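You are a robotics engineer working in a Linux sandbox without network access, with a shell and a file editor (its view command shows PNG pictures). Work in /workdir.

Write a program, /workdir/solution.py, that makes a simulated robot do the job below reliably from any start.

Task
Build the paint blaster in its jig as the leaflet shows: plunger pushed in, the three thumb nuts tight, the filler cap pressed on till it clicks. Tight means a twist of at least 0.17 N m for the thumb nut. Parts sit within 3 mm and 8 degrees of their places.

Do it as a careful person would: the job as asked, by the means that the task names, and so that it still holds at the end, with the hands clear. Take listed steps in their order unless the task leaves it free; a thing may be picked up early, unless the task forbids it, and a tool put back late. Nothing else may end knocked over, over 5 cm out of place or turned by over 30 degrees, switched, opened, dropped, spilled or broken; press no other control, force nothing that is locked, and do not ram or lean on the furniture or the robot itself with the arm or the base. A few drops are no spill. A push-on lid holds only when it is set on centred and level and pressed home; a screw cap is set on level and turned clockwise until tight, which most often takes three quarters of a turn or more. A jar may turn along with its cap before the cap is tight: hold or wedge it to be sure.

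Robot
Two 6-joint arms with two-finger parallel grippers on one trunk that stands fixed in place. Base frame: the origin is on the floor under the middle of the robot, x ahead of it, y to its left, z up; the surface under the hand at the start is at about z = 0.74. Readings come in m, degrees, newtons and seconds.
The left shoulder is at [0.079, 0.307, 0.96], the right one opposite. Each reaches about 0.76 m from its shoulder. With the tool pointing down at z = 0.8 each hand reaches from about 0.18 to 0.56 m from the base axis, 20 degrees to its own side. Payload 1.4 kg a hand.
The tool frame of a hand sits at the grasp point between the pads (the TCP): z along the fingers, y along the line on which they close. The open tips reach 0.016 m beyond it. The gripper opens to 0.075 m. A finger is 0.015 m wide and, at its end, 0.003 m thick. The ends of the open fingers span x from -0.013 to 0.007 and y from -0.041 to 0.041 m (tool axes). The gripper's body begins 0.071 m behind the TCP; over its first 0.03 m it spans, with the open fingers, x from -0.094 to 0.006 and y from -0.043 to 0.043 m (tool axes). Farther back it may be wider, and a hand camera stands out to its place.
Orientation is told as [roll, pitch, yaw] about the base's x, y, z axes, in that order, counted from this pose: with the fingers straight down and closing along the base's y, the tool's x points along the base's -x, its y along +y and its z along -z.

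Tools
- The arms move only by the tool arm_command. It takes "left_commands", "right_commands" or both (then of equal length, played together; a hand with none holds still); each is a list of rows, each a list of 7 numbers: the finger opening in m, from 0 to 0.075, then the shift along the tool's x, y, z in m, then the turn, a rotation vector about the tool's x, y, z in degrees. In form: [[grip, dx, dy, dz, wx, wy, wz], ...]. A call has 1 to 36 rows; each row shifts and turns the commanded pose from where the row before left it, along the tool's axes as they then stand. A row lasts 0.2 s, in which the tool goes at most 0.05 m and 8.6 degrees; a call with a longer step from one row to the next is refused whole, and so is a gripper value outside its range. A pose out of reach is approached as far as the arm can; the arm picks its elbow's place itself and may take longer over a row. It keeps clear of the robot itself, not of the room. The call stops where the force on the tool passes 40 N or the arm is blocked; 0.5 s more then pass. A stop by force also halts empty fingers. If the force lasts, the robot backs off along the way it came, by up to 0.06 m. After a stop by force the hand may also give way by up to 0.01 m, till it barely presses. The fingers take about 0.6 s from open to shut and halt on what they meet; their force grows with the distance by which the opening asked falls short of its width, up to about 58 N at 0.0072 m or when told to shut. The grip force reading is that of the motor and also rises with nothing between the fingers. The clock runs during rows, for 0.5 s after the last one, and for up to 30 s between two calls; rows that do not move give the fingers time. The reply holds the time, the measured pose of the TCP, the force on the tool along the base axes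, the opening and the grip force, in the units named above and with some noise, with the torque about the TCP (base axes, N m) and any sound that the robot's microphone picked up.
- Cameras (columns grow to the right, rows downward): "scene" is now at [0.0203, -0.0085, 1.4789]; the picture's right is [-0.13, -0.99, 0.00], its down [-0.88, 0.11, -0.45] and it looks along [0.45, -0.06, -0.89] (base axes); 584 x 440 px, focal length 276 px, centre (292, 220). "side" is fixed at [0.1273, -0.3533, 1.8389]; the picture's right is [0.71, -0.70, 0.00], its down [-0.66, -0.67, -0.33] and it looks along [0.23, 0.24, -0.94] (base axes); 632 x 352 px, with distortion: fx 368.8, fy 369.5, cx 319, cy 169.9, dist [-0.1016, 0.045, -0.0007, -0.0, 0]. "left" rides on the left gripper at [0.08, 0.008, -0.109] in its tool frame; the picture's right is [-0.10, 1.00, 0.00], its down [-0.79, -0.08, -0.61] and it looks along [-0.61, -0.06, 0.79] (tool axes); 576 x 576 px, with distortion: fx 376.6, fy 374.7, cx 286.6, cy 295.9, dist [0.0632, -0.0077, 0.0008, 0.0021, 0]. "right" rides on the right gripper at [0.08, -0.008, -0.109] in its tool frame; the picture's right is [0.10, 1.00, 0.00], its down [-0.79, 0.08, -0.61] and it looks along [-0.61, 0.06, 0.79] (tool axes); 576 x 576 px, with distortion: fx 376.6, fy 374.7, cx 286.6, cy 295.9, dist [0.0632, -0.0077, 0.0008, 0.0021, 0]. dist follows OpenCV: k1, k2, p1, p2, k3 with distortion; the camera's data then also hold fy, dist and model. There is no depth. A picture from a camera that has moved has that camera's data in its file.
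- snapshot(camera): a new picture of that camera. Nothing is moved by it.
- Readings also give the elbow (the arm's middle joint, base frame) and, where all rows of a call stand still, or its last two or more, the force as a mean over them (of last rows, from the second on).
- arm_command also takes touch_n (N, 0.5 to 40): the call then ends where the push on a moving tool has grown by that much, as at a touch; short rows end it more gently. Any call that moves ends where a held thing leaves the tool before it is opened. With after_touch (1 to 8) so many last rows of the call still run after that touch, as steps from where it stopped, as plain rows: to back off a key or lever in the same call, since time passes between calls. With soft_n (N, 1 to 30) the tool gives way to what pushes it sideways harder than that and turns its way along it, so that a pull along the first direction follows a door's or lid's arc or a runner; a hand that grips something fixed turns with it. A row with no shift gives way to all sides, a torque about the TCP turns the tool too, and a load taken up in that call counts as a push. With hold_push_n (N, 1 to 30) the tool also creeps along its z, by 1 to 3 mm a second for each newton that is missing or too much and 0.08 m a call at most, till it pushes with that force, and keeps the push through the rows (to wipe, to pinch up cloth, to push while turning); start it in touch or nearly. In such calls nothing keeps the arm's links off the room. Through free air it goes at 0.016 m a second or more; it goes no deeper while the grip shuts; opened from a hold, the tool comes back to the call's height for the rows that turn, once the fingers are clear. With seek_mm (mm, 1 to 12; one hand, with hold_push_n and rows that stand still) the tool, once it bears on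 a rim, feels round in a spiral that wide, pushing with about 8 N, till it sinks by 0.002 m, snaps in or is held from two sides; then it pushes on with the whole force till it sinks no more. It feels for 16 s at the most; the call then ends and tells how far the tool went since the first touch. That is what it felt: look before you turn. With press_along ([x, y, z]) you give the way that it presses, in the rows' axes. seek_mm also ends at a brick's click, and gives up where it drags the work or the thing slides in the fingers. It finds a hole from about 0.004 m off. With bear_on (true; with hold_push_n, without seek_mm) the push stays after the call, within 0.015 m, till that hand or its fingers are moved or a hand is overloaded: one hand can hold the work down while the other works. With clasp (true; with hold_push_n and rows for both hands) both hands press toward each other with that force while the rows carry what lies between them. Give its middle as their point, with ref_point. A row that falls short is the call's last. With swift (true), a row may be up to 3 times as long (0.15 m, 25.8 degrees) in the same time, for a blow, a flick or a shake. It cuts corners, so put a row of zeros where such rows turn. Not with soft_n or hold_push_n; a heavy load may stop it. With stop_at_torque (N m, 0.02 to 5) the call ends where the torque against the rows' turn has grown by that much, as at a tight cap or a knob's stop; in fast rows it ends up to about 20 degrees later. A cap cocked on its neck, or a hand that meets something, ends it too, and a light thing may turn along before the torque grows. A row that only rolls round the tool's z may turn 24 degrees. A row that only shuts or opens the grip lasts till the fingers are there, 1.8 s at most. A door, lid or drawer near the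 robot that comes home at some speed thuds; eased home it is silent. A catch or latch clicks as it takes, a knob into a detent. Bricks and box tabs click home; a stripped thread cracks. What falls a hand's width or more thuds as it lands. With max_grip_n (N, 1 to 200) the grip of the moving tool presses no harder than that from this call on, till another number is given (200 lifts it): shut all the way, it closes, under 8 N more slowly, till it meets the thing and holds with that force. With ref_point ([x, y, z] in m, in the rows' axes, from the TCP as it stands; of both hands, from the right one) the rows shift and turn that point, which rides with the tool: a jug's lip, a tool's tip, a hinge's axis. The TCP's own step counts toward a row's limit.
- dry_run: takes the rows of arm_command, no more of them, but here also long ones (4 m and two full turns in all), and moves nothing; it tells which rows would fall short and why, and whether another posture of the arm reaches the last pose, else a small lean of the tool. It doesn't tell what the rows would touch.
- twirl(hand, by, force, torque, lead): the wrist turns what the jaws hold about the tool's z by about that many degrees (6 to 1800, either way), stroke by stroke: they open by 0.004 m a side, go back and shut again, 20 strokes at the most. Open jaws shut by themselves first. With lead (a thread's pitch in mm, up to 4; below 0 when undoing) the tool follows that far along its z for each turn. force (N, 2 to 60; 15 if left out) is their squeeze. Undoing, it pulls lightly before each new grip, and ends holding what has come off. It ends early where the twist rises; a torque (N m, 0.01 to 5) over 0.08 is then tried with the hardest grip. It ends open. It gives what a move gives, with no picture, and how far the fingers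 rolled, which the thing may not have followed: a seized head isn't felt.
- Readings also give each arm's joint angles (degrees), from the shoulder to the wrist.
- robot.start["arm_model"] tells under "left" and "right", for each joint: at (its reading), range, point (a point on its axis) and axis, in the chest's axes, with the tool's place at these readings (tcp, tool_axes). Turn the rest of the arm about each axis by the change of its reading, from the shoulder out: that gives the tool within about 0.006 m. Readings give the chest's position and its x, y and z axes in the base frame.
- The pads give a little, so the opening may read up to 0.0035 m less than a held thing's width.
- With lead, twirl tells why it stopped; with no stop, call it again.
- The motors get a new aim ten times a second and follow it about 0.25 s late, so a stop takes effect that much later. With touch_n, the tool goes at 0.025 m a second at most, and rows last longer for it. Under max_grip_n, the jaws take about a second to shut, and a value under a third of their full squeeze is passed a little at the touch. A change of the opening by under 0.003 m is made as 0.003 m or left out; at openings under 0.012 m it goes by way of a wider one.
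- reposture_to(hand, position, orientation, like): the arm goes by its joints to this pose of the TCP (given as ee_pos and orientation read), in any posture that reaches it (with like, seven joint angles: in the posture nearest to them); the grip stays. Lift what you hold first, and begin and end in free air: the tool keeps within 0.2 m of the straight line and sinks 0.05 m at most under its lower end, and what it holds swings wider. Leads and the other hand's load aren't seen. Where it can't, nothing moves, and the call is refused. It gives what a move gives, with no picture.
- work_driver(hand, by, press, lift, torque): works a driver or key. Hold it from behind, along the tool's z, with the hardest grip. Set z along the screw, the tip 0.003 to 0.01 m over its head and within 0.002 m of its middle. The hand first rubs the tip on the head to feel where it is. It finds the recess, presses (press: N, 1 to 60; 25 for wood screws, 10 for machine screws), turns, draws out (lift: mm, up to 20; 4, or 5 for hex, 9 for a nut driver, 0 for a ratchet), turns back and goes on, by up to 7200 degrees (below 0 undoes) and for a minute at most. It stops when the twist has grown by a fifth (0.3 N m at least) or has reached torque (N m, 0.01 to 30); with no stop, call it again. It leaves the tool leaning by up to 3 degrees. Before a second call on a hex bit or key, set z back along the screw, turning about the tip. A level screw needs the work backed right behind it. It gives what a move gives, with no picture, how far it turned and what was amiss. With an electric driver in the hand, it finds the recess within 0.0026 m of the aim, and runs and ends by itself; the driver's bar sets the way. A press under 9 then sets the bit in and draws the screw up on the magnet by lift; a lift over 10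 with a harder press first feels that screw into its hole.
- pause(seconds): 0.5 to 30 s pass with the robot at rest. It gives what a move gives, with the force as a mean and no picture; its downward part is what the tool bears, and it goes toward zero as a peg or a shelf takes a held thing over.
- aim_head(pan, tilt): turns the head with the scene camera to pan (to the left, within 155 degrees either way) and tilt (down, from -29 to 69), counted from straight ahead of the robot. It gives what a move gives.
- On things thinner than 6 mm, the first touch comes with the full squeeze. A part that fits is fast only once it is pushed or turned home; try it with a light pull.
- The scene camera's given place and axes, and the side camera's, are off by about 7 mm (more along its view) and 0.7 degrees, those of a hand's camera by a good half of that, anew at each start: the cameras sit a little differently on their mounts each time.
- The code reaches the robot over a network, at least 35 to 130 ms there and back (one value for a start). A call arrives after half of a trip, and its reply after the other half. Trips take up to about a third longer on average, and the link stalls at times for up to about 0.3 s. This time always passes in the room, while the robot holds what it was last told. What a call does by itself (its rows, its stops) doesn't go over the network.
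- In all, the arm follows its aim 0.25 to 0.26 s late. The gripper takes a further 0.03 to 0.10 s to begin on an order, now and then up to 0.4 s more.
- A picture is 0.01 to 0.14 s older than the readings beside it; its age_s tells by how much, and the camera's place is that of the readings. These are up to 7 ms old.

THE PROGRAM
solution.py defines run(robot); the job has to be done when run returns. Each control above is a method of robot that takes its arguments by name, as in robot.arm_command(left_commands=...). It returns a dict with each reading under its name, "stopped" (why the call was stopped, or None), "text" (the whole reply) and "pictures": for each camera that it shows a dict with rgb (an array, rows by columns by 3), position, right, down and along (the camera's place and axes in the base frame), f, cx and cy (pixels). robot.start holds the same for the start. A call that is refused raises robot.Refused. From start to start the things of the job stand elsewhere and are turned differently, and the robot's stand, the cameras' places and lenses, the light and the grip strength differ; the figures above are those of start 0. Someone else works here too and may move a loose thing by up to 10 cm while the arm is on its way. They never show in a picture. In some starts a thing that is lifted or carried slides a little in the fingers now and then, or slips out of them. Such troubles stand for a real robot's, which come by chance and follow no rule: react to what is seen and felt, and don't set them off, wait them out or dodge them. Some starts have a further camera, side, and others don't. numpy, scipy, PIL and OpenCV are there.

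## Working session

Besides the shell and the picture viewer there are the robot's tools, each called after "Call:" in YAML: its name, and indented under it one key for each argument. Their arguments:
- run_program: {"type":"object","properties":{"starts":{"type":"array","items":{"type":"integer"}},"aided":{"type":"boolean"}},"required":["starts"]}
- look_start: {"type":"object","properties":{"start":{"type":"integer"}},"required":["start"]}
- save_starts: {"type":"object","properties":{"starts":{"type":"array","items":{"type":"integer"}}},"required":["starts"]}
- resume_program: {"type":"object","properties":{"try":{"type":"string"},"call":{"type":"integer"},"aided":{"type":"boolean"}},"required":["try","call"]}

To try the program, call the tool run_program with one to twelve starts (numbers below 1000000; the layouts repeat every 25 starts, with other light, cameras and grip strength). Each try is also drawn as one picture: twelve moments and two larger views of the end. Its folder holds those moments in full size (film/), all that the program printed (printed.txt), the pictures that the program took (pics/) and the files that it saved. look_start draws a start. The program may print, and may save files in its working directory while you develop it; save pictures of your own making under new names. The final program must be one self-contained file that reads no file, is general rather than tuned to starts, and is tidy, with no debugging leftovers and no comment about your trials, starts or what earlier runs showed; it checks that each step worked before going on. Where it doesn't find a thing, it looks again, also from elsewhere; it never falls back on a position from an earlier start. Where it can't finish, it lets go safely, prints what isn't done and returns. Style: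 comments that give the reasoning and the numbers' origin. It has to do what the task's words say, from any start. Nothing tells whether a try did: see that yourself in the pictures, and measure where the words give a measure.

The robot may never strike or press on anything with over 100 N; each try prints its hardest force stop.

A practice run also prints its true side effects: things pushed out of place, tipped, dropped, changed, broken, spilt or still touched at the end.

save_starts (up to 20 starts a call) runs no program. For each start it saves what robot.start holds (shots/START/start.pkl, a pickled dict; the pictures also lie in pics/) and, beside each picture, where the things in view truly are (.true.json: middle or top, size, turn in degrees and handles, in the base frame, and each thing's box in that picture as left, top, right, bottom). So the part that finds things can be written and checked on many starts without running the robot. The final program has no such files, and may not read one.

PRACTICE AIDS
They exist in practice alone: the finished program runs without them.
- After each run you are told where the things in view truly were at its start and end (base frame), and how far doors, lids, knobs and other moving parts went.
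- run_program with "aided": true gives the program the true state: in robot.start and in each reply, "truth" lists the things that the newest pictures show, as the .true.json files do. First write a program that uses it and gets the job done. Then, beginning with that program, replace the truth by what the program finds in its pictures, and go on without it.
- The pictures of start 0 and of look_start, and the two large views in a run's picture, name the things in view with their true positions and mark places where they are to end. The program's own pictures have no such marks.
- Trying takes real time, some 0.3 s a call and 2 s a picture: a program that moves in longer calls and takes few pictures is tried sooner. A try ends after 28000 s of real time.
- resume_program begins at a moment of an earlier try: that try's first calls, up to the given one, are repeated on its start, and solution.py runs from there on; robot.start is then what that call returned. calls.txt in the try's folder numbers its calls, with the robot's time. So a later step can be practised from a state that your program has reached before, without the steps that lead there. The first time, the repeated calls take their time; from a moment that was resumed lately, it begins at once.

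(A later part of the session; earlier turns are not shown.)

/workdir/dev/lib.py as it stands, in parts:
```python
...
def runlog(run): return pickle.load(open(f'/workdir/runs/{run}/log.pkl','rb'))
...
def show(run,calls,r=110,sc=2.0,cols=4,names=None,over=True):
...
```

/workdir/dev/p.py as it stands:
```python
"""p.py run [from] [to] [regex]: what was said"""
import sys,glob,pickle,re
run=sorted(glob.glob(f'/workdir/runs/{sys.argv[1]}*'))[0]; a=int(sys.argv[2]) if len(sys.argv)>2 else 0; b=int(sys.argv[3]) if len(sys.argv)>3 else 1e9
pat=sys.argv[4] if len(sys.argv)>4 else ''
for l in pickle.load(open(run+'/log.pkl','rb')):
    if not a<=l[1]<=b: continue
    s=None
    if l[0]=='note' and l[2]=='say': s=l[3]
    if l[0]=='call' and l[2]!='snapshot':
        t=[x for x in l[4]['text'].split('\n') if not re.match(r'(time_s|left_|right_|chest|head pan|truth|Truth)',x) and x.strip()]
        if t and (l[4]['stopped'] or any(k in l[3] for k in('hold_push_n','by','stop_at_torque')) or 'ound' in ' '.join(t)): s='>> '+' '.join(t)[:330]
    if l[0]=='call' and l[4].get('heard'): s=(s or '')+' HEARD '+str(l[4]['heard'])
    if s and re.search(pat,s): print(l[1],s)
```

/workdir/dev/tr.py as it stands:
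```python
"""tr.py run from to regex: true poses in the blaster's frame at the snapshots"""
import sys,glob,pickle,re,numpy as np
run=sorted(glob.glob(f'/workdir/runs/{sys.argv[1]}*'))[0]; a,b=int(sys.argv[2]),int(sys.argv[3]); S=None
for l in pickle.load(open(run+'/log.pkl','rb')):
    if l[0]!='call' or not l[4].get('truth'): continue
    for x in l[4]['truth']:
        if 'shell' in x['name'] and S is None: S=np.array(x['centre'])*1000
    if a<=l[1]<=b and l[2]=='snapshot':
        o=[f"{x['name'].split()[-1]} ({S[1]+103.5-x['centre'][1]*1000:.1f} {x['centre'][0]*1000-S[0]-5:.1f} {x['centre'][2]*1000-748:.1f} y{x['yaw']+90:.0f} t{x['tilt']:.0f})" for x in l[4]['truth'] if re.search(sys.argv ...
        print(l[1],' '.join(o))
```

Call:
run_program:
  starts: [100,101,102,107,108,112,114,124]
  aided: true

```text
start 100: the program ran to its end; ended at 1468 s after 630 calls; force stops 0; side effects: none; picture: runs/025_start100/film.png
truly, at the start (base frame, m): pump cylinder middle [0.588, -0.409, 0.754], turned 24.0 degrees; blaster plunger middle [0.611, 0.346, 0.754], turned -15.0 degrees; valve block middle [0.475, -0.384, 0.753], turned 169.0 degrees; blaster barrel middle [0.414, -0.397, 0.748], turned -111.0 degrees; nozzle middle [0.401, -0.601, 0.749], turned -147.0 degrees; blaster trigger middle [0.618, -0.057, 0.746], turned 73.0 degrees; trigger spring middle [0.623, -0.001, 0.746], turned -49.0 degrees; air chamber middle [0.616, -0.149, 0.753], turned -68.0 degrees; blaster tank middle [0.515, 0.153, 0.761], turned -11.0 degrees; blaster cover middle [0.347, 0.196, 0.754], turned -93.0 degrees; filler cap middle [0.288, -0.17, 0.746], turned -65.0 degrees; thumb nut middle [0.342, -0.365, 0.745], turned 109.0 degrees; thumb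 nut middle [0.28, -0.013, 0.745], turned -135.0 degrees; thumb nut middle [0.246, -0.43, 0.745], turned -69.0 degrees; studded blaster shell middle [0.425, -0.084, 0.771], turned -90.0 degrees
truly, at the end (base frame, m): pump cylinder middle [0.451, -0.132, 0.765], turned -90.0 degrees; blaster plunger middle [0.45, -0.181, 0.765], turned -91.0 degrees; valve block middle [0.465, -0.072, 0.763], turned -90.0 degrees; blaster barrel middle [0.481, -0.127, 0.765], turned -90.0 degrees; nozzle middle [0.481, -0.193, 0.765], turned -90.0 degrees; blaster trigger middle [0.435, -0.037, 0.765], turned -92.0 degrees; air chamber middle [0.399, 0.003, 0.764], turned -103.0 degrees; blaster tank middle [0.524, -0.08, 0.769], turned -91.0 degrees; blaster cover middle [0.425, -0.084, 0.779], turned -90.0 degrees; filler cap middle [0.528, -0.095, 0.788], turned -61.0 degrees; thumb nut middle [0.463, -0.186, 0.788], turned 163.0 degrees; thumb nut middle [0.485, 0.003, 0.788], turned -136.0 degrees; thumb nut middle [0.365, 0.012, 0.788], turned -78.0 degrees; plunger rest middle [0.566, 0.318, 0.745], turned -113.0 degrees
plunger: the plunger is not where it was; trying again
plunger: the plunger is not where it was; trying again
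plunger: the plunger is not where it was; trying again
The blaster is built.
calls 630 cpu 113 MB 252

start 101: the program ran to its end; ended at 1377 s after 567 calls; force stops 0; side effects: none; picture: runs/025_start101/film.png
truly, at the start (base frame, m): pump cylinder middle [0.39, -0.368, 0.754], turned -8.0 degrees; blaster plunger middle [0.512, 0.405, 0.749], turned -14.0 degrees; valve block middle [0.498, -0.49, 0.753], turned 121.0 degrees; blaster barrel middle [0.319, -0.425, 0.748], turned 166.0 degrees; nozzle middle [0.24, -0.283, 0.749], turned 74.0 degrees; blaster trigger middle [0.616, -0.312, 0.746], turned -14.0 degrees; trigger spring middle [0.409, 0.353, 0.746], turned -115.0 degrees; air chamber middle [0.536, -0.303, 0.753], turned -172.0 degrees; blaster tank middle [0.488, 0.118, 0.761], turned 153.0 degrees; blaster cover middle [0.303, 0.196, 0.754], turned 91.0 degrees; filler cap middle [0.369, -0.287, 0.746], turned -104.0 degrees; thumb nut middle [0.551, -0.238, 0.745], turned -101.0 degrees; thumb nut middle [0.376, -0.48, 0.745], turned 137.0 degrees; thumb nut middle [0.475, -0.423, 0.745], turned -131.0 degrees; studded blaster shell middle [0.375, -0.084, 0.771], turned -90.0 degrees; plunger rest middle [0.5, 0.265, 0.745], turned -90.0 degrees
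truly, at the end (base frame, m): pump cylinder middle [0.401, -0.132, 0.765], turned -91.0 degrees; blaster plunger middle [0.4, -0.184, 0.765], turned -90.0 degrees; valve block middle [0.415, -0.072, 0.763], turned -91.0 degrees; blaster barrel middle [0.431, -0.127, 0.765], turned -91.0 degrees; nozzle middle [0.431, -0.194, 0.765], turned -90.0 degrees; blaster trigger middle [0.385, -0.037, 0.765], turned -94.0 degrees; trigger spring middle [0.411, -0.018, 0.765], turned -90.0 degrees; air chamber middle [0.35, 0.004, 0.764], turned -103.0 degrees; blaster tank middle [0.474, -0.081, 0.769], turned -91.0 degrees; blaster cover middle [0.376, -0.083, 0.779], turned -90.0 degrees; filler cap middle [0.479, -0.096, 0.788], turned -10.0 degrees; thumb nut middle [0.435, 0.003, 0.788], turned -40.0 degrees; thumb nut middle [0.413, -0.186, 0.788], turned 169.0 degrees; thumb nut middle [0.315, 0.012, 0.788], turned -95.0 degrees; plunger rest middle [0.5, 0.265, 0.745], turned -90.0 degrees
The blaster is built.
calls 567 cpu 109 MB 255

start 102: the program ran to its end; ended at 466 s after 223 calls; force stops 0; side effects: none; picture: runs/025_start102/film.png
truly, at the start (base frame, m): pump cylinder middle [0.6, -0.335, 0.754], turned 72.0 degrees; blaster plunger middle [0.594, 0.433, 0.75], turned -95.0 degrees; valve block middle [0.444, -0.454, 0.753], turned 97.0 degrees; blaster barrel middle [0.488, -0.302, 0.748], turned 6.0 degrees; nozzle middle [0.352, -0.375, 0.749], turned -126.0 degrees; blaster trigger middle [0.418, -0.264, 0.746], turned -164.0 degrees; trigger spring middle [0.509, 0.146, 0.746], turned -169.0 degrees; air chamber middle [0.455, -0.374, 0.753], turned -59.0 degrees; blaster tank middle [0.598, 0.181, 0.761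], turned -156.0 degrees; blaster cover middle [0.396, 0.302, 0.754], turned -103.0 degrees; filler cap middle [0.359, -0.263, 0.746], turned -113.0 degrees; thumb nut middle [0.344, 0.139, 0.745], turned -11.0 degrees; thumb nut middle [0.311, -0.051, 0.745], turned -37.0 degrees; thumb nut middle [0.346, -0.137, 0.745], turned 109.0 degrees; studded blaster shell middle [0.475, -0.034, 0.771], turned -90.0 degrees
truly, at the end (base frame, m): pump cylinder middle [0.501, -0.082, 0.765], turned -90.0 degrees; blaster plunger middle [0.598, 0.443, 0.749], turned -76.0 degrees; valve block middle [0.515, -0.021, 0.764], turned -91.0 degrees; blaster barrel middle [0.488, -0.302, 0.748], turned 6.0 degrees; nozzle middle [0.352, -0.375, 0.749], turned -126.0 degrees; blaster trigger middle [0.418, -0.264, 0.746], turned -164.0 degrees; trigger spring middle [0.509, 0.146, 0.746], turned -169.0 degrees; air chamber middle [0.449, 0.053, 0.764], turned -104.0 degrees; blaster tank middle [0.598, 0.181, 0.761], turned -156.0 degrees; blaster cover middle [0.396, 0.302, 0.754], turned -103.0 degrees; filler cap middle [0.359, -0.263, 0.746], turned -113.0 degrees; thumb nut middle [0.344, 0.139, 0.745], turned -11.0 degrees; thumb nut middle [0.311, -0.051, 0.745], turned -37.0 degrees; thumb nut middle [0.346, -0.137, 0.745], turned 109.0 degrees; plunger rest middle [0.656, 0.355, 0.745], turned -85.0 degrees; studded blaster shell middle [0.475, -0.033, 0.771], turned -90.0 degrees
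pump cylinder: the pump cylinder is not where it was; trying again
pump cylinder: the pump cylinder is not where it was; trying again
plunger: the plunger is not where it was; trying again
plunger: the fingers missed the plunger; trying again
Stopped: the robot found a pose out of reach
The hands could not be drawn back: the robot found a pose out of reach
Not fitted: plunger, nozzle, barrel, spring, trigger, tank, cover, thumb nut, thumb nut, thumb nut, filler cap
calls 223 cpu 91 MB 247

start 107: the program ran to its end; ended at 752 s after 360 calls; force stops 0; side effects: none; picture: runs/025_start107/film.png
truly, at the start (base frame, m): pump cylinder middle [0.51, -0.282, 0.754], turned -36.0 degrees; blaster plunger middle [0.737, 0.169, 0.749], turned 164.0 degrees; valve block middle [0.658, -0.425, 0.753], turned 126.0 degrees; blaster barrel middle [0.397, -0.409, 0.748], turned 130.0 degrees; nozzle middle [0.348, -0.26, 0.749], turned 49.0 degrees; blaster trigger middle [0.289, -0.26, 0.746], turned 153.0 degrees; trigger spring middle [0.33, 0.128, 0.746], turned 18.0 degrees; air chamber middle [0.613, -0.287, 0.753], turned 136.0 degrees; blaster tank middle [0.567, 0.185, 0.761], turned -148.0 degrees; blaster cover middle [0.372, 0.295, 0.754], turned -119.0 degrees; filler cap middle [0.288, -0.443, 0.746], turned -28.0 degrees; thumb nut middle [0.43, -0.486, 0.745], turned 98.0 degrees; thumb nut middle [0.624, -0.223, 0.745], turned -68.0 degrees; thumb nut middle [0.376, -0.489, 0.745], turned -19.0 degrees; studded blaster shell middle [0.425, -0.034, 0.771], turned -90.0 degrees
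truly, at the end (base frame, m): pump cylinder middle [0.452, -0.082, 0.765], turned -90.0 degrees; blaster plunger middle [0.452, -0.128, 0.765], turned -89.0 degrees; valve block middle [0.465, -0.021, 0.763], turned -90.0 degrees; blaster barrel middle [0.482, -0.076, 0.765], turned -89.0 degrees; nozzle middle [0.483, -0.143, 0.765], turned -88.0 degrees; blaster trigger middle [0.289, -0.26, 0.746], turned 153.0 degrees; trigger spring middle [0.478, 0.029, 0.758], turned 92.0 degrees; air chamber middle [0.399, 0.053, 0.764], turned 77.0 degrees; blaster tank middle [0.567, 0.185, 0.761], turned -148.0 degrees; blaster cover middle [0.372, 0.295, 0.754], turned -119.0 degrees; filler cap middle [0.288, -0.443, 0.746], turned -28.0 degrees; thumb nut middle [0.43, -0.486, 0.745], turned 98.0 degrees; thumb nut middle [0.624, -0.223, 0.745], turned -68.0 degrees; thumb nut middle [0.376, -0.489, 0.745], turned -19.0 degrees; plunger rest middle [0.55, 0.315, 0.745], turned -90.0 degrees
spring: the fingers missed the spring; trying again
Stopped: the spring is nowhere to be seen
Not fitted: spring, trigger, tank, cover, thumb nut, thumb nut, thumb nut, filler cap
calls 360 cpu 113 MB 261

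start 108: the program ran to its end; ended at 1161 s after 500 calls; force stops 0; side effects: squirt shell tipped; squirt shell on the floor; squirt pump on the floor; squirt valve on the floor; squirt nozzle on the floor; squirt plunger on the floor; picture: runs/025_start108/film.png
truly, at the start (base frame, m): pump cylinder middle [0.735, -0.3, 0.754], turned -73.0 degrees; blaster plunger middle [0.566, 0.425, 0.749], turned 154.0 degrees; valve block middle [0.501, -0.399, 0.753], turned -152.0 degrees; blaster barrel middle [0.342, -0.208, 0.748], turned -172.0 degrees; nozzle middle [0.479, -0.223, 0.749], turned 173.0 degrees; blaster trigger middle [0.563, -0.244, 0.746], turned -175.0 degrees; trigger spring middle [0.666, 0.248, 0.751], turned -139.0 degrees; air chamber middle [0.624, -0.25, 0.753], turned -73.0 degrees; blaster tank middle [0.615, 0.095, 0.761], turned 123.0 degrees; blaster cover middle [0.384, 0.333, 0.754], turned -69.0 degrees; filler cap middle [0.315, -0.309, 0.746], turned 73.0 degrees; thumb nut middle [0.266, -0.072, 0.745], turned -61.0 degrees; thumb nut middle [0.462, -0.275, 0.745], turned -22.0 degrees; thumb nut middle [0.476, -0.173, 0.745], turned 77.0 degrees; studded blaster shell middle [0.425, 0.016, 0.771], turned -90.0 degrees
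truly, at the end (base frame, m): pump cylinder middle [0.086, -0.329, 0.014], turned 14.0 degrees; blaster plunger middle [0.216, -0.137, 0.009], turned -103.0 degrees; valve block middle [0.524, -0.251, 0.013], turned 70.0 degrees; blaster barrel middle [0.344, -0.435, 0.748], turned -11.0 degrees; nozzle middle [0.326, -0.413, 0.009], turned -50.0 degrees; blaster trigger middle [0.563, -0.244, 0.746], turned -175.0 degrees; trigger spring middle [0.455, 0.085, 0.754], turned 92.0 degrees; air chamber middle [0.342, -0.612, 0.751], turned 117.0 degrees; blaster tank middle [0.615, 0.095, 0.761], turned 123.0 degrees; blaster cover middle [0.384, 0.333, 0.754], turned -69.0 degrees; filler cap middle [0.315, -0.309, 0.746], turned 73.0 degrees; thumb nut middle [0.266, -0.072, 0.745], turned -61.0 degrees; thumb nut middle [0.462, -0.275, 0.745], turned -22.0 degrees; thumb nut middle [0.476, -0.173, 0.745], turned 77.0 degrees
spring: the fingers missed the spring; trying again
spring: the spring is not where it was; trying again
spring: the spring is not where it was; trying again
spring: the spring is not where it was; trying again
Stopped: the spring is nowhere to be seen
Not fitted: spring, trigger, tank, cover, thumb nut, thumb nut, thumb nut, filler cap
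calls 500 cpu 222 MB 267

start 112: the program ran to its end; ended at 484 s after 230 calls; force stops 0; side effects: none; picture: runs/025_start112/film.png
truly, at the start (base frame, m): pump cylinder middle [0.59, -0.136, 0.754], turned 137.0 degrees; blaster plunger middle [0.697, 0.38, 0.749], turned 102.0 degrees; valve block middle [0.432, -0.243, 0.753], turned -37.0 degrees; blaster barrel middle [0.382, -0.339, 0.748], turned 74.0 degrees; nozzle middle [0.328, -0.083, 0.749], turned -64.0 degrees; blaster trigger middle [0.672, 0.131, 0.746], turned -4.0 degrees; trigger spring middle [0.696, 0.229, 0.746], turned 146.0 degrees; air chamber middle [0.556, -0.279, 0.753], turned -109.0 degrees; blaster tank middle [0.576, 0.314, 0.761], turned -90.0 degrees; blaster cover middle [0.43, 0.444, 0.754], turned -78.0 degrees; filler cap middle [0.691, -0.011, 0.746], turned -106.0 degrees; thumb nut middle [0.525, -0.206, 0.745], turned -139.0 degrees; thumb nut middle [0.39, -0.151, 0.745], turned -82.0 degrees; thumb nut middle [0.491, -0.135, 0.745], turned 110.0 degrees; plunger rest middle [0.6, 0.465, 0.745], turned -90.0 degrees
truly, at the end (base frame, m): pump cylinder middle [0.501, 0.067, 0.765], turned -90.0 degrees; blaster plunger middle [0.697, 0.38, 0.749], turned 102.0 degrees; valve block middle [0.514, 0.128, 0.764], turned -90.0 degrees; blaster barrel middle [0.382, -0.339, 0.748], turned 74.0 degrees; nozzle middle [0.328, -0.083, 0.749], turned -64.0 degrees; blaster trigger middle [0.672, 0.131, 0.746], turned -4.0 degrees; trigger spring middle [0.696, 0.229, 0.746], turned 146.0 degrees; air chamber middle [0.449, 0.203, 0.764], turned -103.0 degrees; blaster tank middle [0.576, 0.314, 0.761], turned -90.0 degrees; blaster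 cover middle [0.43, 0.444, 0.754], turned -78.0 degrees; filler cap middle [0.691, -0.011, 0.746], turned -106.0 degrees; thumb nut middle [0.525, -0.206, 0.745], turned -139.0 degrees; thumb nut middle [0.39, -0.151, 0.745], turned -82.0 degrees; thumb nut middle [0.491, -0.135, 0.745], turned 110.0 degrees; plunger rest middle [0.6, 0.465, 0.745], turned -90.0 degrees
valve block: stopped in row 5 (right hand): the held thing left the tool; the commanded pose is now the measured one; trying again
Stopped: the plunger is nowhere to be seen
Not fitted: plunger, nozzle, barrel, spring, trigger, tank, cover, thumb nut, thumb nut, thumb nut, filler cap
calls 230 cpu 87 MB 244

start 114: the program ran to its end; ended at 1371 s after 551 calls; force stops 0; side effects: none; picture: runs/025_start114/film.png
truly, at the start (base frame, m): pump cylinder middle [0.57, -0.362, 0.754], turned -26.0 degrees; blaster plunger middle [0.73, 0.439, 0.749], turned -35.0 degrees; valve block middle [0.554, -0.264, 0.753], turned 161.0 degrees; blaster barrel middle [0.417, -0.189, 0.748], turned 47.0 degrees; nozzle middle [0.565, -0.429, 0.749], turned -175.0 degrees; blaster trigger middle [0.668, -0.063, 0.746], turned -139.0 degrees; air chamber middle [0.345, -0.146, 0.753], turned 158.0 degrees; blaster tank middle [0.584, 0.216, 0.761], turned 91.0 degrees; blaster cover middle [0.424, 0.388, 0.754], turned 94.0 degrees; filler cap middle [0.416, -0.42, 0.746], turned -116.0 degrees; thumb nut middle [0.34, 0.028, 0.745], turned 74.0 degrees; thumb nut middle [0.526, -0.186, 0.745], turned -119.0 degrees; thumb nut middle [0.369, -0.26, 0.745], turned 32.0 degrees; plunger rest middle [0.6, 0.365, 0.745], turned -90.0 degrees
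truly, at the end (base frame, m): pump cylinder middle [0.5, -0.033, 0.765], turned -91.0 degrees; blaster plunger middle [0.5, -0.079, 0.765], turned -91.0 degrees; valve block middle [0.515, 0.028, 0.763], turned -90.0 degrees; blaster barrel middle [0.531, -0.028, 0.765], turned 90.0 degrees; nozzle middle [0.531, -0.094, 0.765], turned -91.0 degrees; blaster trigger middle [0.485, 0.062, 0.765], turned -91.0 degrees; air chamber middle [0.45, 0.103, 0.764], turned -104.0 degrees; blaster tank middle [0.573, 0.019, 0.769], turned -90.0 degrees; blaster cover middle [0.475, 0.017, 0.779], turned -90.0 degrees; filler cap middle [0.578, 0.004, 0.788], turned -97.0 degrees; thumb nut middle [0.535, 0.102, 0.788], turned 94.0 degrees; thumb nut middle [0.513, -0.087, 0.788], turned -77.0 degrees; thumb nut middle [0.415, 0.111, 0.788], turned -58.0 degrees
air chamber: the air chamber is not where it was; trying again
The blaster is built.
calls 551 cpu 99 MB 363

start 124: the program ran to its end; ended at 1378 s after 587 calls; force stops 0; side effects: none; picture: runs/025_start124/film.png
truly, at the start (base frame, m): pump cylinder middle [0.412, -0.27, 0.754], turned 15.0 degrees; blaster plunger middle [0.656, 0.322, 0.749], turned 62.0 degrees; valve block middle [0.466, -0.367, 0.753], turned 152.0 degrees; blaster barrel middle [0.291, -0.42, 0.748], turned -151.0 degrees; nozzle middle [0.298, -0.341, 0.749], turned 173.0 degrees; blaster trigger middle [0.284, 0.012, 0.746], turned 157.0 degrees; air chamber middle [0.342, -0.497, 0.753], turned -68.0 degrees; blaster tank middle [0.616, -0.053, 0.761], turned -41.0 degrees; blaster cover middle [0.351, 0.321, 0.754], turned -147.0 degrees; filler cap middle [0.361, -0.435, 0.746], turned -157.0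 degrees; thumb nut middle [0.27, -0.128, 0.745], turned 59.0 degrees; thumb nut middle [0.534, -0.333, 0.745], turned 58.0 degrees; thumb nut middle [0.27, -0.293, 0.745], turned -26.0 degrees; studded blaster shell middle [0.425, -0.034, 0.771], turned -90.0 degrees
truly, at the end (base frame, m): pump cylinder middle [0.451, -0.083, 0.765], turned -90.0 degrees; blaster plunger middle [0.451, -0.127, 0.765], turned -90.0 degrees; blaster barrel middle [0.482, -0.078, 0.765], turned -90.0 degrees; nozzle middle [0.482, -0.144, 0.765], turned -90.0 degrees; blaster trigger middle [0.435, 0.012, 0.765], turned -91.0 degrees; air chamber middle [0.4, 0.052, 0.764], turned -103.0 degrees; blaster tank middle [0.524, -0.031, 0.769], turned -91.0 degrees; blaster cover middle [0.425, -0.034, 0.779], turned -90.0 degrees; filler cap middle [0.529, -0.046, 0.788], turned -94.0 degrees; thumb nut middle [0.485, 0.053, 0.788], turned 168.0 degrees; thumb nut middle [0.365, 0.061, 0.788], turned 117.0 degrees; thumb nut middle [0.464, -0.136, 0.788], turned -34.0 degrees
tank: the fingers missed the tank; trying again
thumb nut: the fingers came down on the thumb nut; trying again
The blaster is built.
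calls 587 cpu 97 MB 246
```

```bash
cd /workdir/dev; cat > P <<'E'
#!/bin/bash
python /workdir/dev/p.py "$@" | sed 's/np.float64//g; s/\([0-9]\)\.0\b/\1/g; s/-0 /0 /g' | grep -v "^[0-9]* bore" | cut -c1-${W:-170}
E
chmod +x P; ./P 025_start108 0 999 'PLAN|AGAIN|REDO|RESULT|>>|HEARD|nudge' ; python tr.py 025_start108 230 400 'shell|spring' | awk '{k=$0; sub(/^[0-9]+/,"",k); if(k!=p)print; p=k}' | cut -c1-150 | head -40
```

```text
39 PLAN air chamber right 20 22 True
62 RESULT air chamber 0.40 [ 0.34  0.37  0.02 -0.26 -1.13 -1.72] True
62 PLAN valve block right 20 30 True
85 RESULT valve block 0.57 [-0.24 -0.31 -0.02  0.03 -0.44  0.62] True
85 nudge pump cylinder (180, 100, 50) 79.64 55.92
99 PLAN pump cylinder right 28 24.40 False
113 PLAN pump cylinder right 0 24.40 True
132 RESULT pump cylinder 0.38 [ 0.48 -0.16  0.01 -1.22 -1.79  0.12] True
132 PLAN plunger left 10 22 False
149 PLAN plunger right 20 22 True
174 RESULT plunger 0.53 [ 0.72 -0.3  -0.05 11.2   1.75 -0.1 ] True
174 PLAN nozzle right 0 45 True
194 RESULT nozzle 0.61 [ 0.31  0.22 -0.1  -0.9   1.84  0.57] True
194 PLAN barrel right 10 12.20 True
215 RESULT barrel 0.16 [ 0.72 -1.47  0.   -0.25 -0.18  1.39] False
215 PLAN spring left 41 13 False
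229  HEARD thud, thud, thud
230  HEARD thud, thud, thud, thud
230 PLAN spring left 10 22 True
252 RESULT spring 0.37 [ 2.61 12.52 -0.1  -0.18  0.85  0.1 ] False
254 RESULT spring 0.33 [ 0.34  7.61 -0.02 -0.03  0.36  2.04] False
254 REDO spring
260 AGAIN spring the fingers missed the spring
270  HEARD thud, thud, thud
308 PLAN spring right 28 22 True
310 AGAIN spring the spring is not where it was
359 PLAN spring right 28 22 True
361 AGAIN spring the spring is not where it was
410 PLAN spring right 28 22 True
412 AGAIN spring the spring is not where it was
232 spring (-134.5 133.0 -2.0 y229 t0) shell (609.5 -186.0 70.0 y232 t32)
234 spring (-134.5 133.0 -2.0 y229 t0) shell (609.5 -185.0 70.0 y232 t32)
241 spring (-135.5 133.0 31.0 y229 t0) shell (609.5 -185.0 70.0 y232 t32)
243 spring (36.5 30.0 49.0 y182 t1) shell (610.5 -185.0 69.0 y232 t32)
245 spring (37.5 30.0 28.0 y182 t1) shell (610.5 -185.0 69.0 y232 t32)
252 spring (34.5 25.0 6.0 y182 t0) shell (610.5 -185.0 69.0 y232 t32)
256 spring (34.5 25.0 6.0 y182 t0) shell (610.5 -184.0 69.0 y232 t32)
267 spring (34.5 25.0 6.0 y182 t0) shell (611.5 -184.0 69.0 y232 t32)
271 spring (34.5 25.0 6.0 y182 t0)
```

View /workdir/runs/025_start108/film.png

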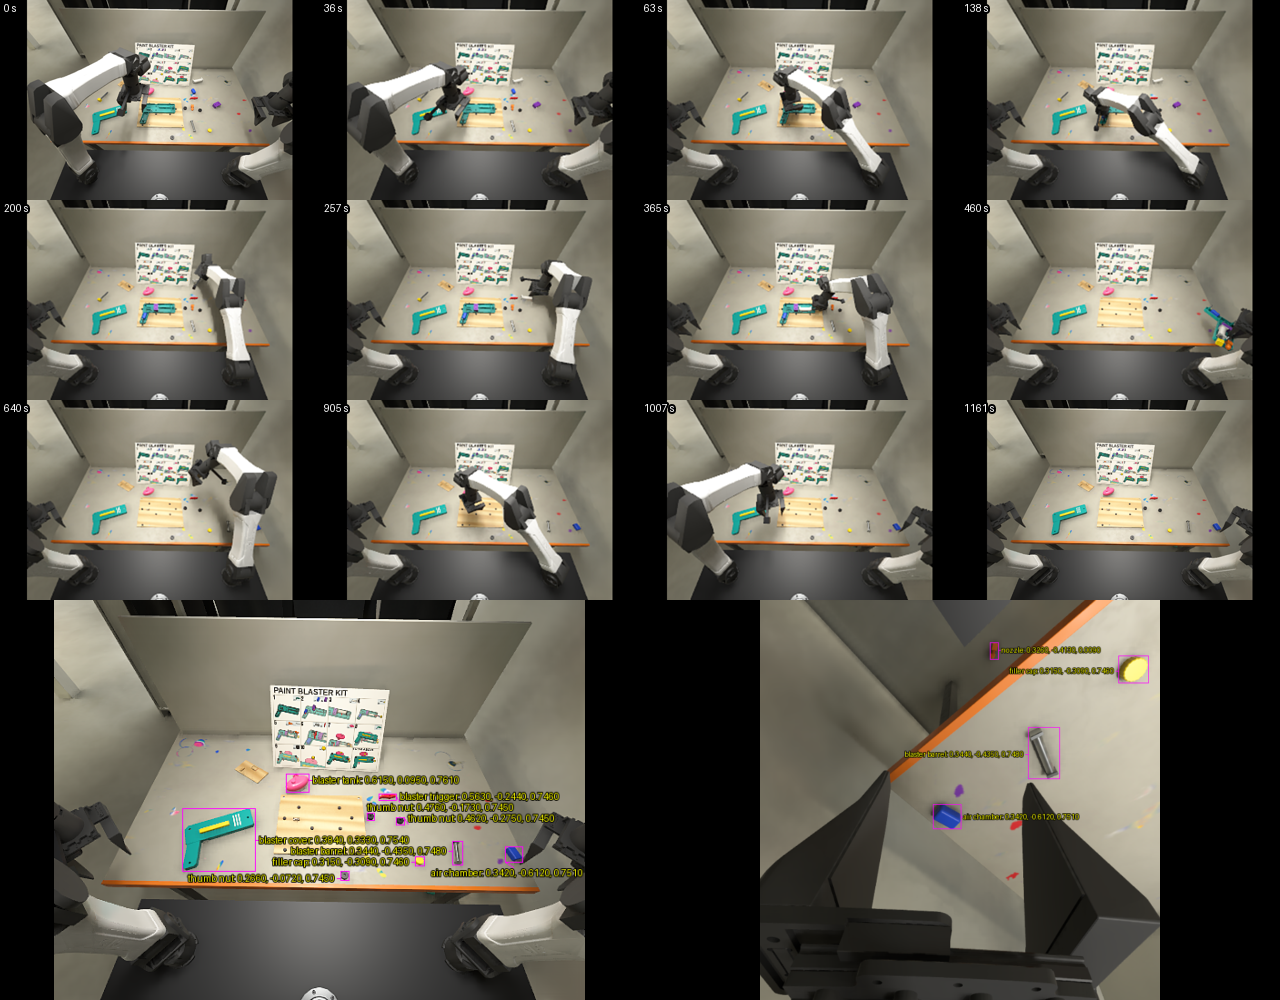

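```bash
cd /workdir/dev; ./P 025_start108 194 217; python tr.py 025_start108 190 216 'shell|barrel|cyl' | cut -c1-150; python - <<'E'
from lib import *
for l in runlog('025_start108'):
    if l[0]=='call' and 208<=l[1]<=215 and l[2]!='snapshot': print(l[1],l[4]['right_ee_pos'],l[4]['right_force'],l[4]['right_gripper_width'],l[4]['right_finger_force'],l[3]['right_commands'][-1][0])
show('025_start108',[206,208,215],r=150,sc=1.8,cols=3,names=['barrel'])
E
```

```text
194 RESULT nozzle 0.61 [ 0.31  0.22 -0.1  -0.9   1.84  0.57] True
194 PLAN barrel right 10 12.20 True
196 take barrel 22 0.72 [0.6 0.4 -0.5 0.1 0.4 -0]
198 take barrel 0 0.72 [0 0 -0.7 0 -0.3 0]
199 touched -0.28
200 at [-1.2 0.4 0.9 0 -0.3 -0.3]
201 width 10.90 12.20
203 held 0.54 [0.6 -0.1 -0.6 -0.1 0 -0] 0.57 [0 -0.2 -2.3 0 -2.9 0.3] 10.90 True
205 held 0.51 [0 0 -0.2 0 0 0.5] 0.54 [0 0 0.1 0 -0.8 0.4] 10.90 True
207 held 0.47 [-0.4 -0.1 -0.1 0 0 0.7] 0.42 [-1.4 -0.2 -1.4 0 0.7 0.3] 10.90 True
207 off [0.4 -0.1 0.9 -0.1 -0.1 -0.3]
208 down [0.6 0.6 2.1 -0.2 0 0.1] [-2.9 -2.  -0.4]
209 down [1.9 -3.1 2.7 -0.9 -0.4 0.1] [-3.1 -1.3  0.6]
210 ring [3.5, 5] [1 1.3 -0.8 0 -0.1 0.1] [-4.1 -2.8 -1.3]
211 push [0.2 1 -1.3 0.1 -0.4 0.1] [-2.3 -2.4  1.7]
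215 RESULT barrel 0.16 [ 0.72 -1.47  0.   -0.25 -0.18  1.39] False
215 PLAN spring left 41 13 False
194 cylinder (152.5 21.0 17.0 y0 t0) barrel (327.5 -88.0 0.0 y-82 t0) shell (103.5 -4.0 23.0 y0 t0)
196 cylinder (152.5 21.0 17.0 y0 t0) barrel (327.5 -88.0 0.0 y-82 t0) shell (103.5 -4.0 23.0 y0 t0)
198 cylinder (152.5 21.0 17.0 y0 t0) barrel (327.5 -88.0 0.0 y-82 t0) shell (103.5 -4.0 23.0 y0 t0)
203 cylinder (152.5 21.0 17.0 y0 t0) barrel (325.5 -87.0 31.0 y-81 t0) shell (103.5 -4.0 23.0 y0 t0)
205 cylinder (152.5 21.0 17.0 y0 t0) barrel (149.5 51.0 45.0 y0 t1) shell (103.5 -4.0 23.0 y0 t0)
207 cylinder (152.5 21.0 17.0 y0 t0) barrel (147.5 53.0 25.0 y0 t0) shell (103.5 -4.0 23.0 y0 t0)
215 cylinder (153.5 19.0 56.0 y0 t9) barrel (149.5 50.0 57.0 y0 t7) shell (104.5 -7.0 54.0 y0 t9)
208 [0.4817, -0.0151, 0.7824] [-2.9, -2.0, -0.4] 0.0109 23.0 0.0
209 [0.4853, -0.0142, 0.7832] [-3.1, -1.3, 0.6] 0.0109 24.2 0.0
210 [0.4817, -0.016, 0.7795] [-4.1, -2.8, -1.3] 0.0111 24.3 0.0
211 [0.4821, -0.0169, 0.779] [-2.3, -2.4, 1.7] 0.0111 24.7 0.0
212 [0.4825, -0.0167, 0.7799] [-1.6, -1.5, -0.3] 0.0111 24.7 0.0
213 [0.4826, -0.0166, 0.7799] [0.5, 1.2, -0.2] 0.0116 0.0 0.0161
214 [0.4809, -0.0201, 0.8191] [-5.9, -3.9, -2.5] 0.0116 0.1 0.0161Traceback (most recent call last):
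  File "<stdin>", line 4, in <module>
  File "/workdir/dev/lib.py", line 89, in show
    pic=runpic(run,c); F={}
  File "/workdir/dev/lib.py", line 65, in runpic
    p=loadpic(fs[len(fs)-len(calls)+calls.index(n)])
                                    ~~~~~~~~~~~^^^
ValueError: 206 is not in list
```

View /workdir/tmp/a.png

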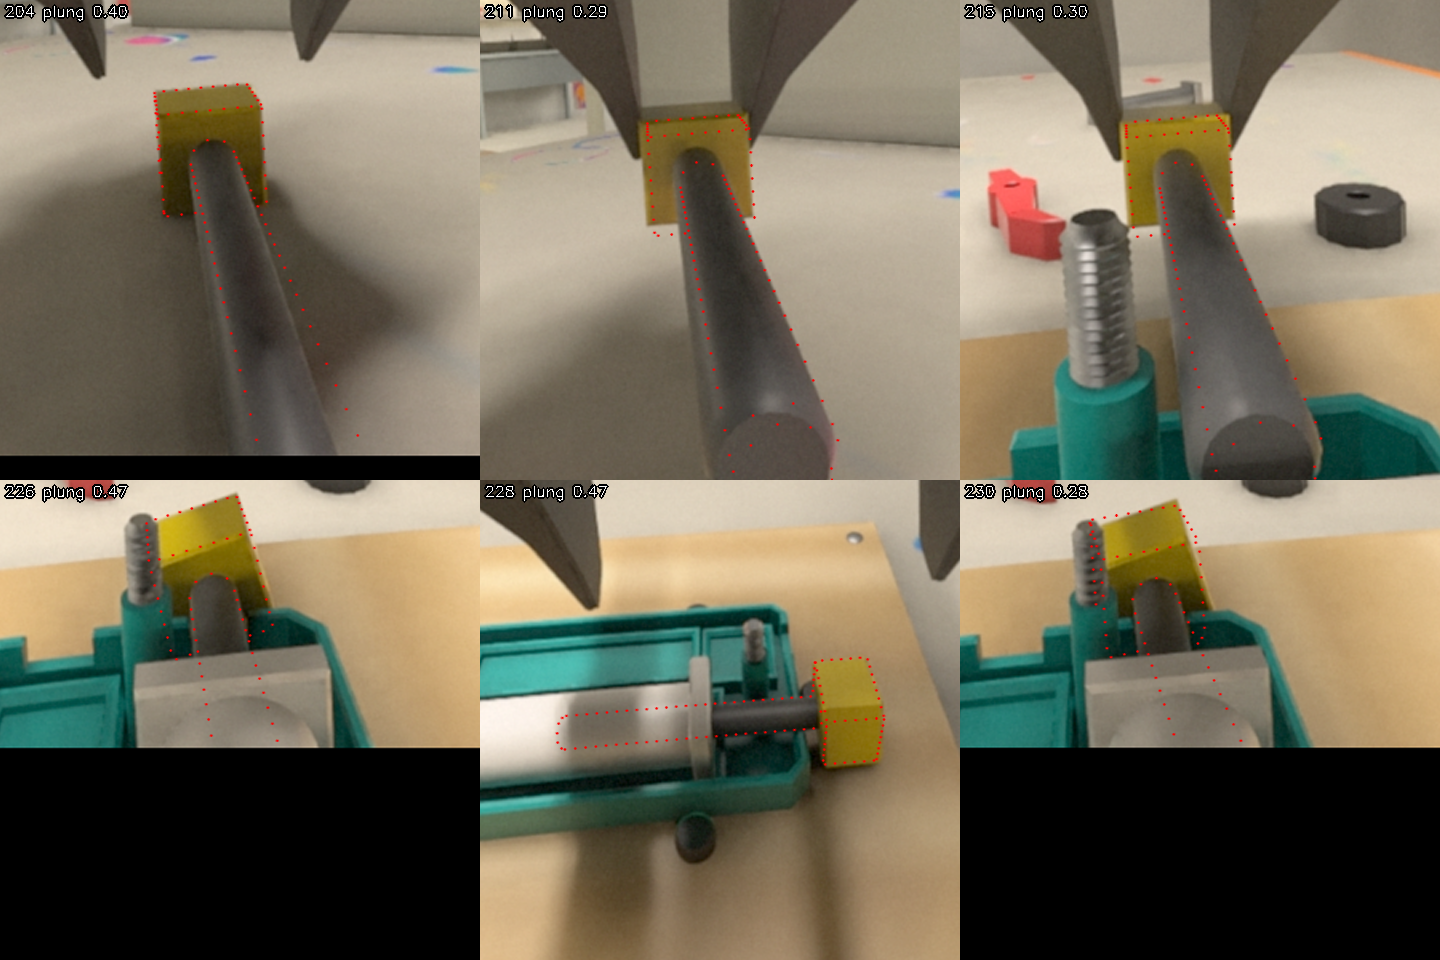

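```bash
cd /workdir; ls; wc -l src/*.py; ls dev; ls -d try* runs* 2>/dev/null | head -50
```

```text
bak
dev
pics
runs
shots
solution.py
src
start0
tmp
   142 src/a_geom.py
   420 src/b_vision.py
   169 src/c_models.py
   235 src/d_arm.py
   220 src/e_bench.py
   160 src/f_find.py
   220 src/g_plan.py
   322 src/h_handle.py
    76 src/i_job.py
  1964 total
P
ba.py
build.py
cam.py
cmp.py
ed.py
err2.py
errfit.py
exp_base.py
fingerfit.py
fric.py
hooks.py
kin.py
lib.py
mem.py
mont.py
old_vision.py
p.py
partfit.py
parts_data.py
prof.py
rect.py
replay.py
rest.py
shellfit.py
shellfit2.py
stiff.py
sweep.py
t.py
t2.py
t3.py
t4.py
t5.py
t6.py
tr.py
truth.py
x_fric.py
x_full.py
x_keep.py
x_nut.py
x_stiff.py
x_survey.py
x_try.py
runs
```

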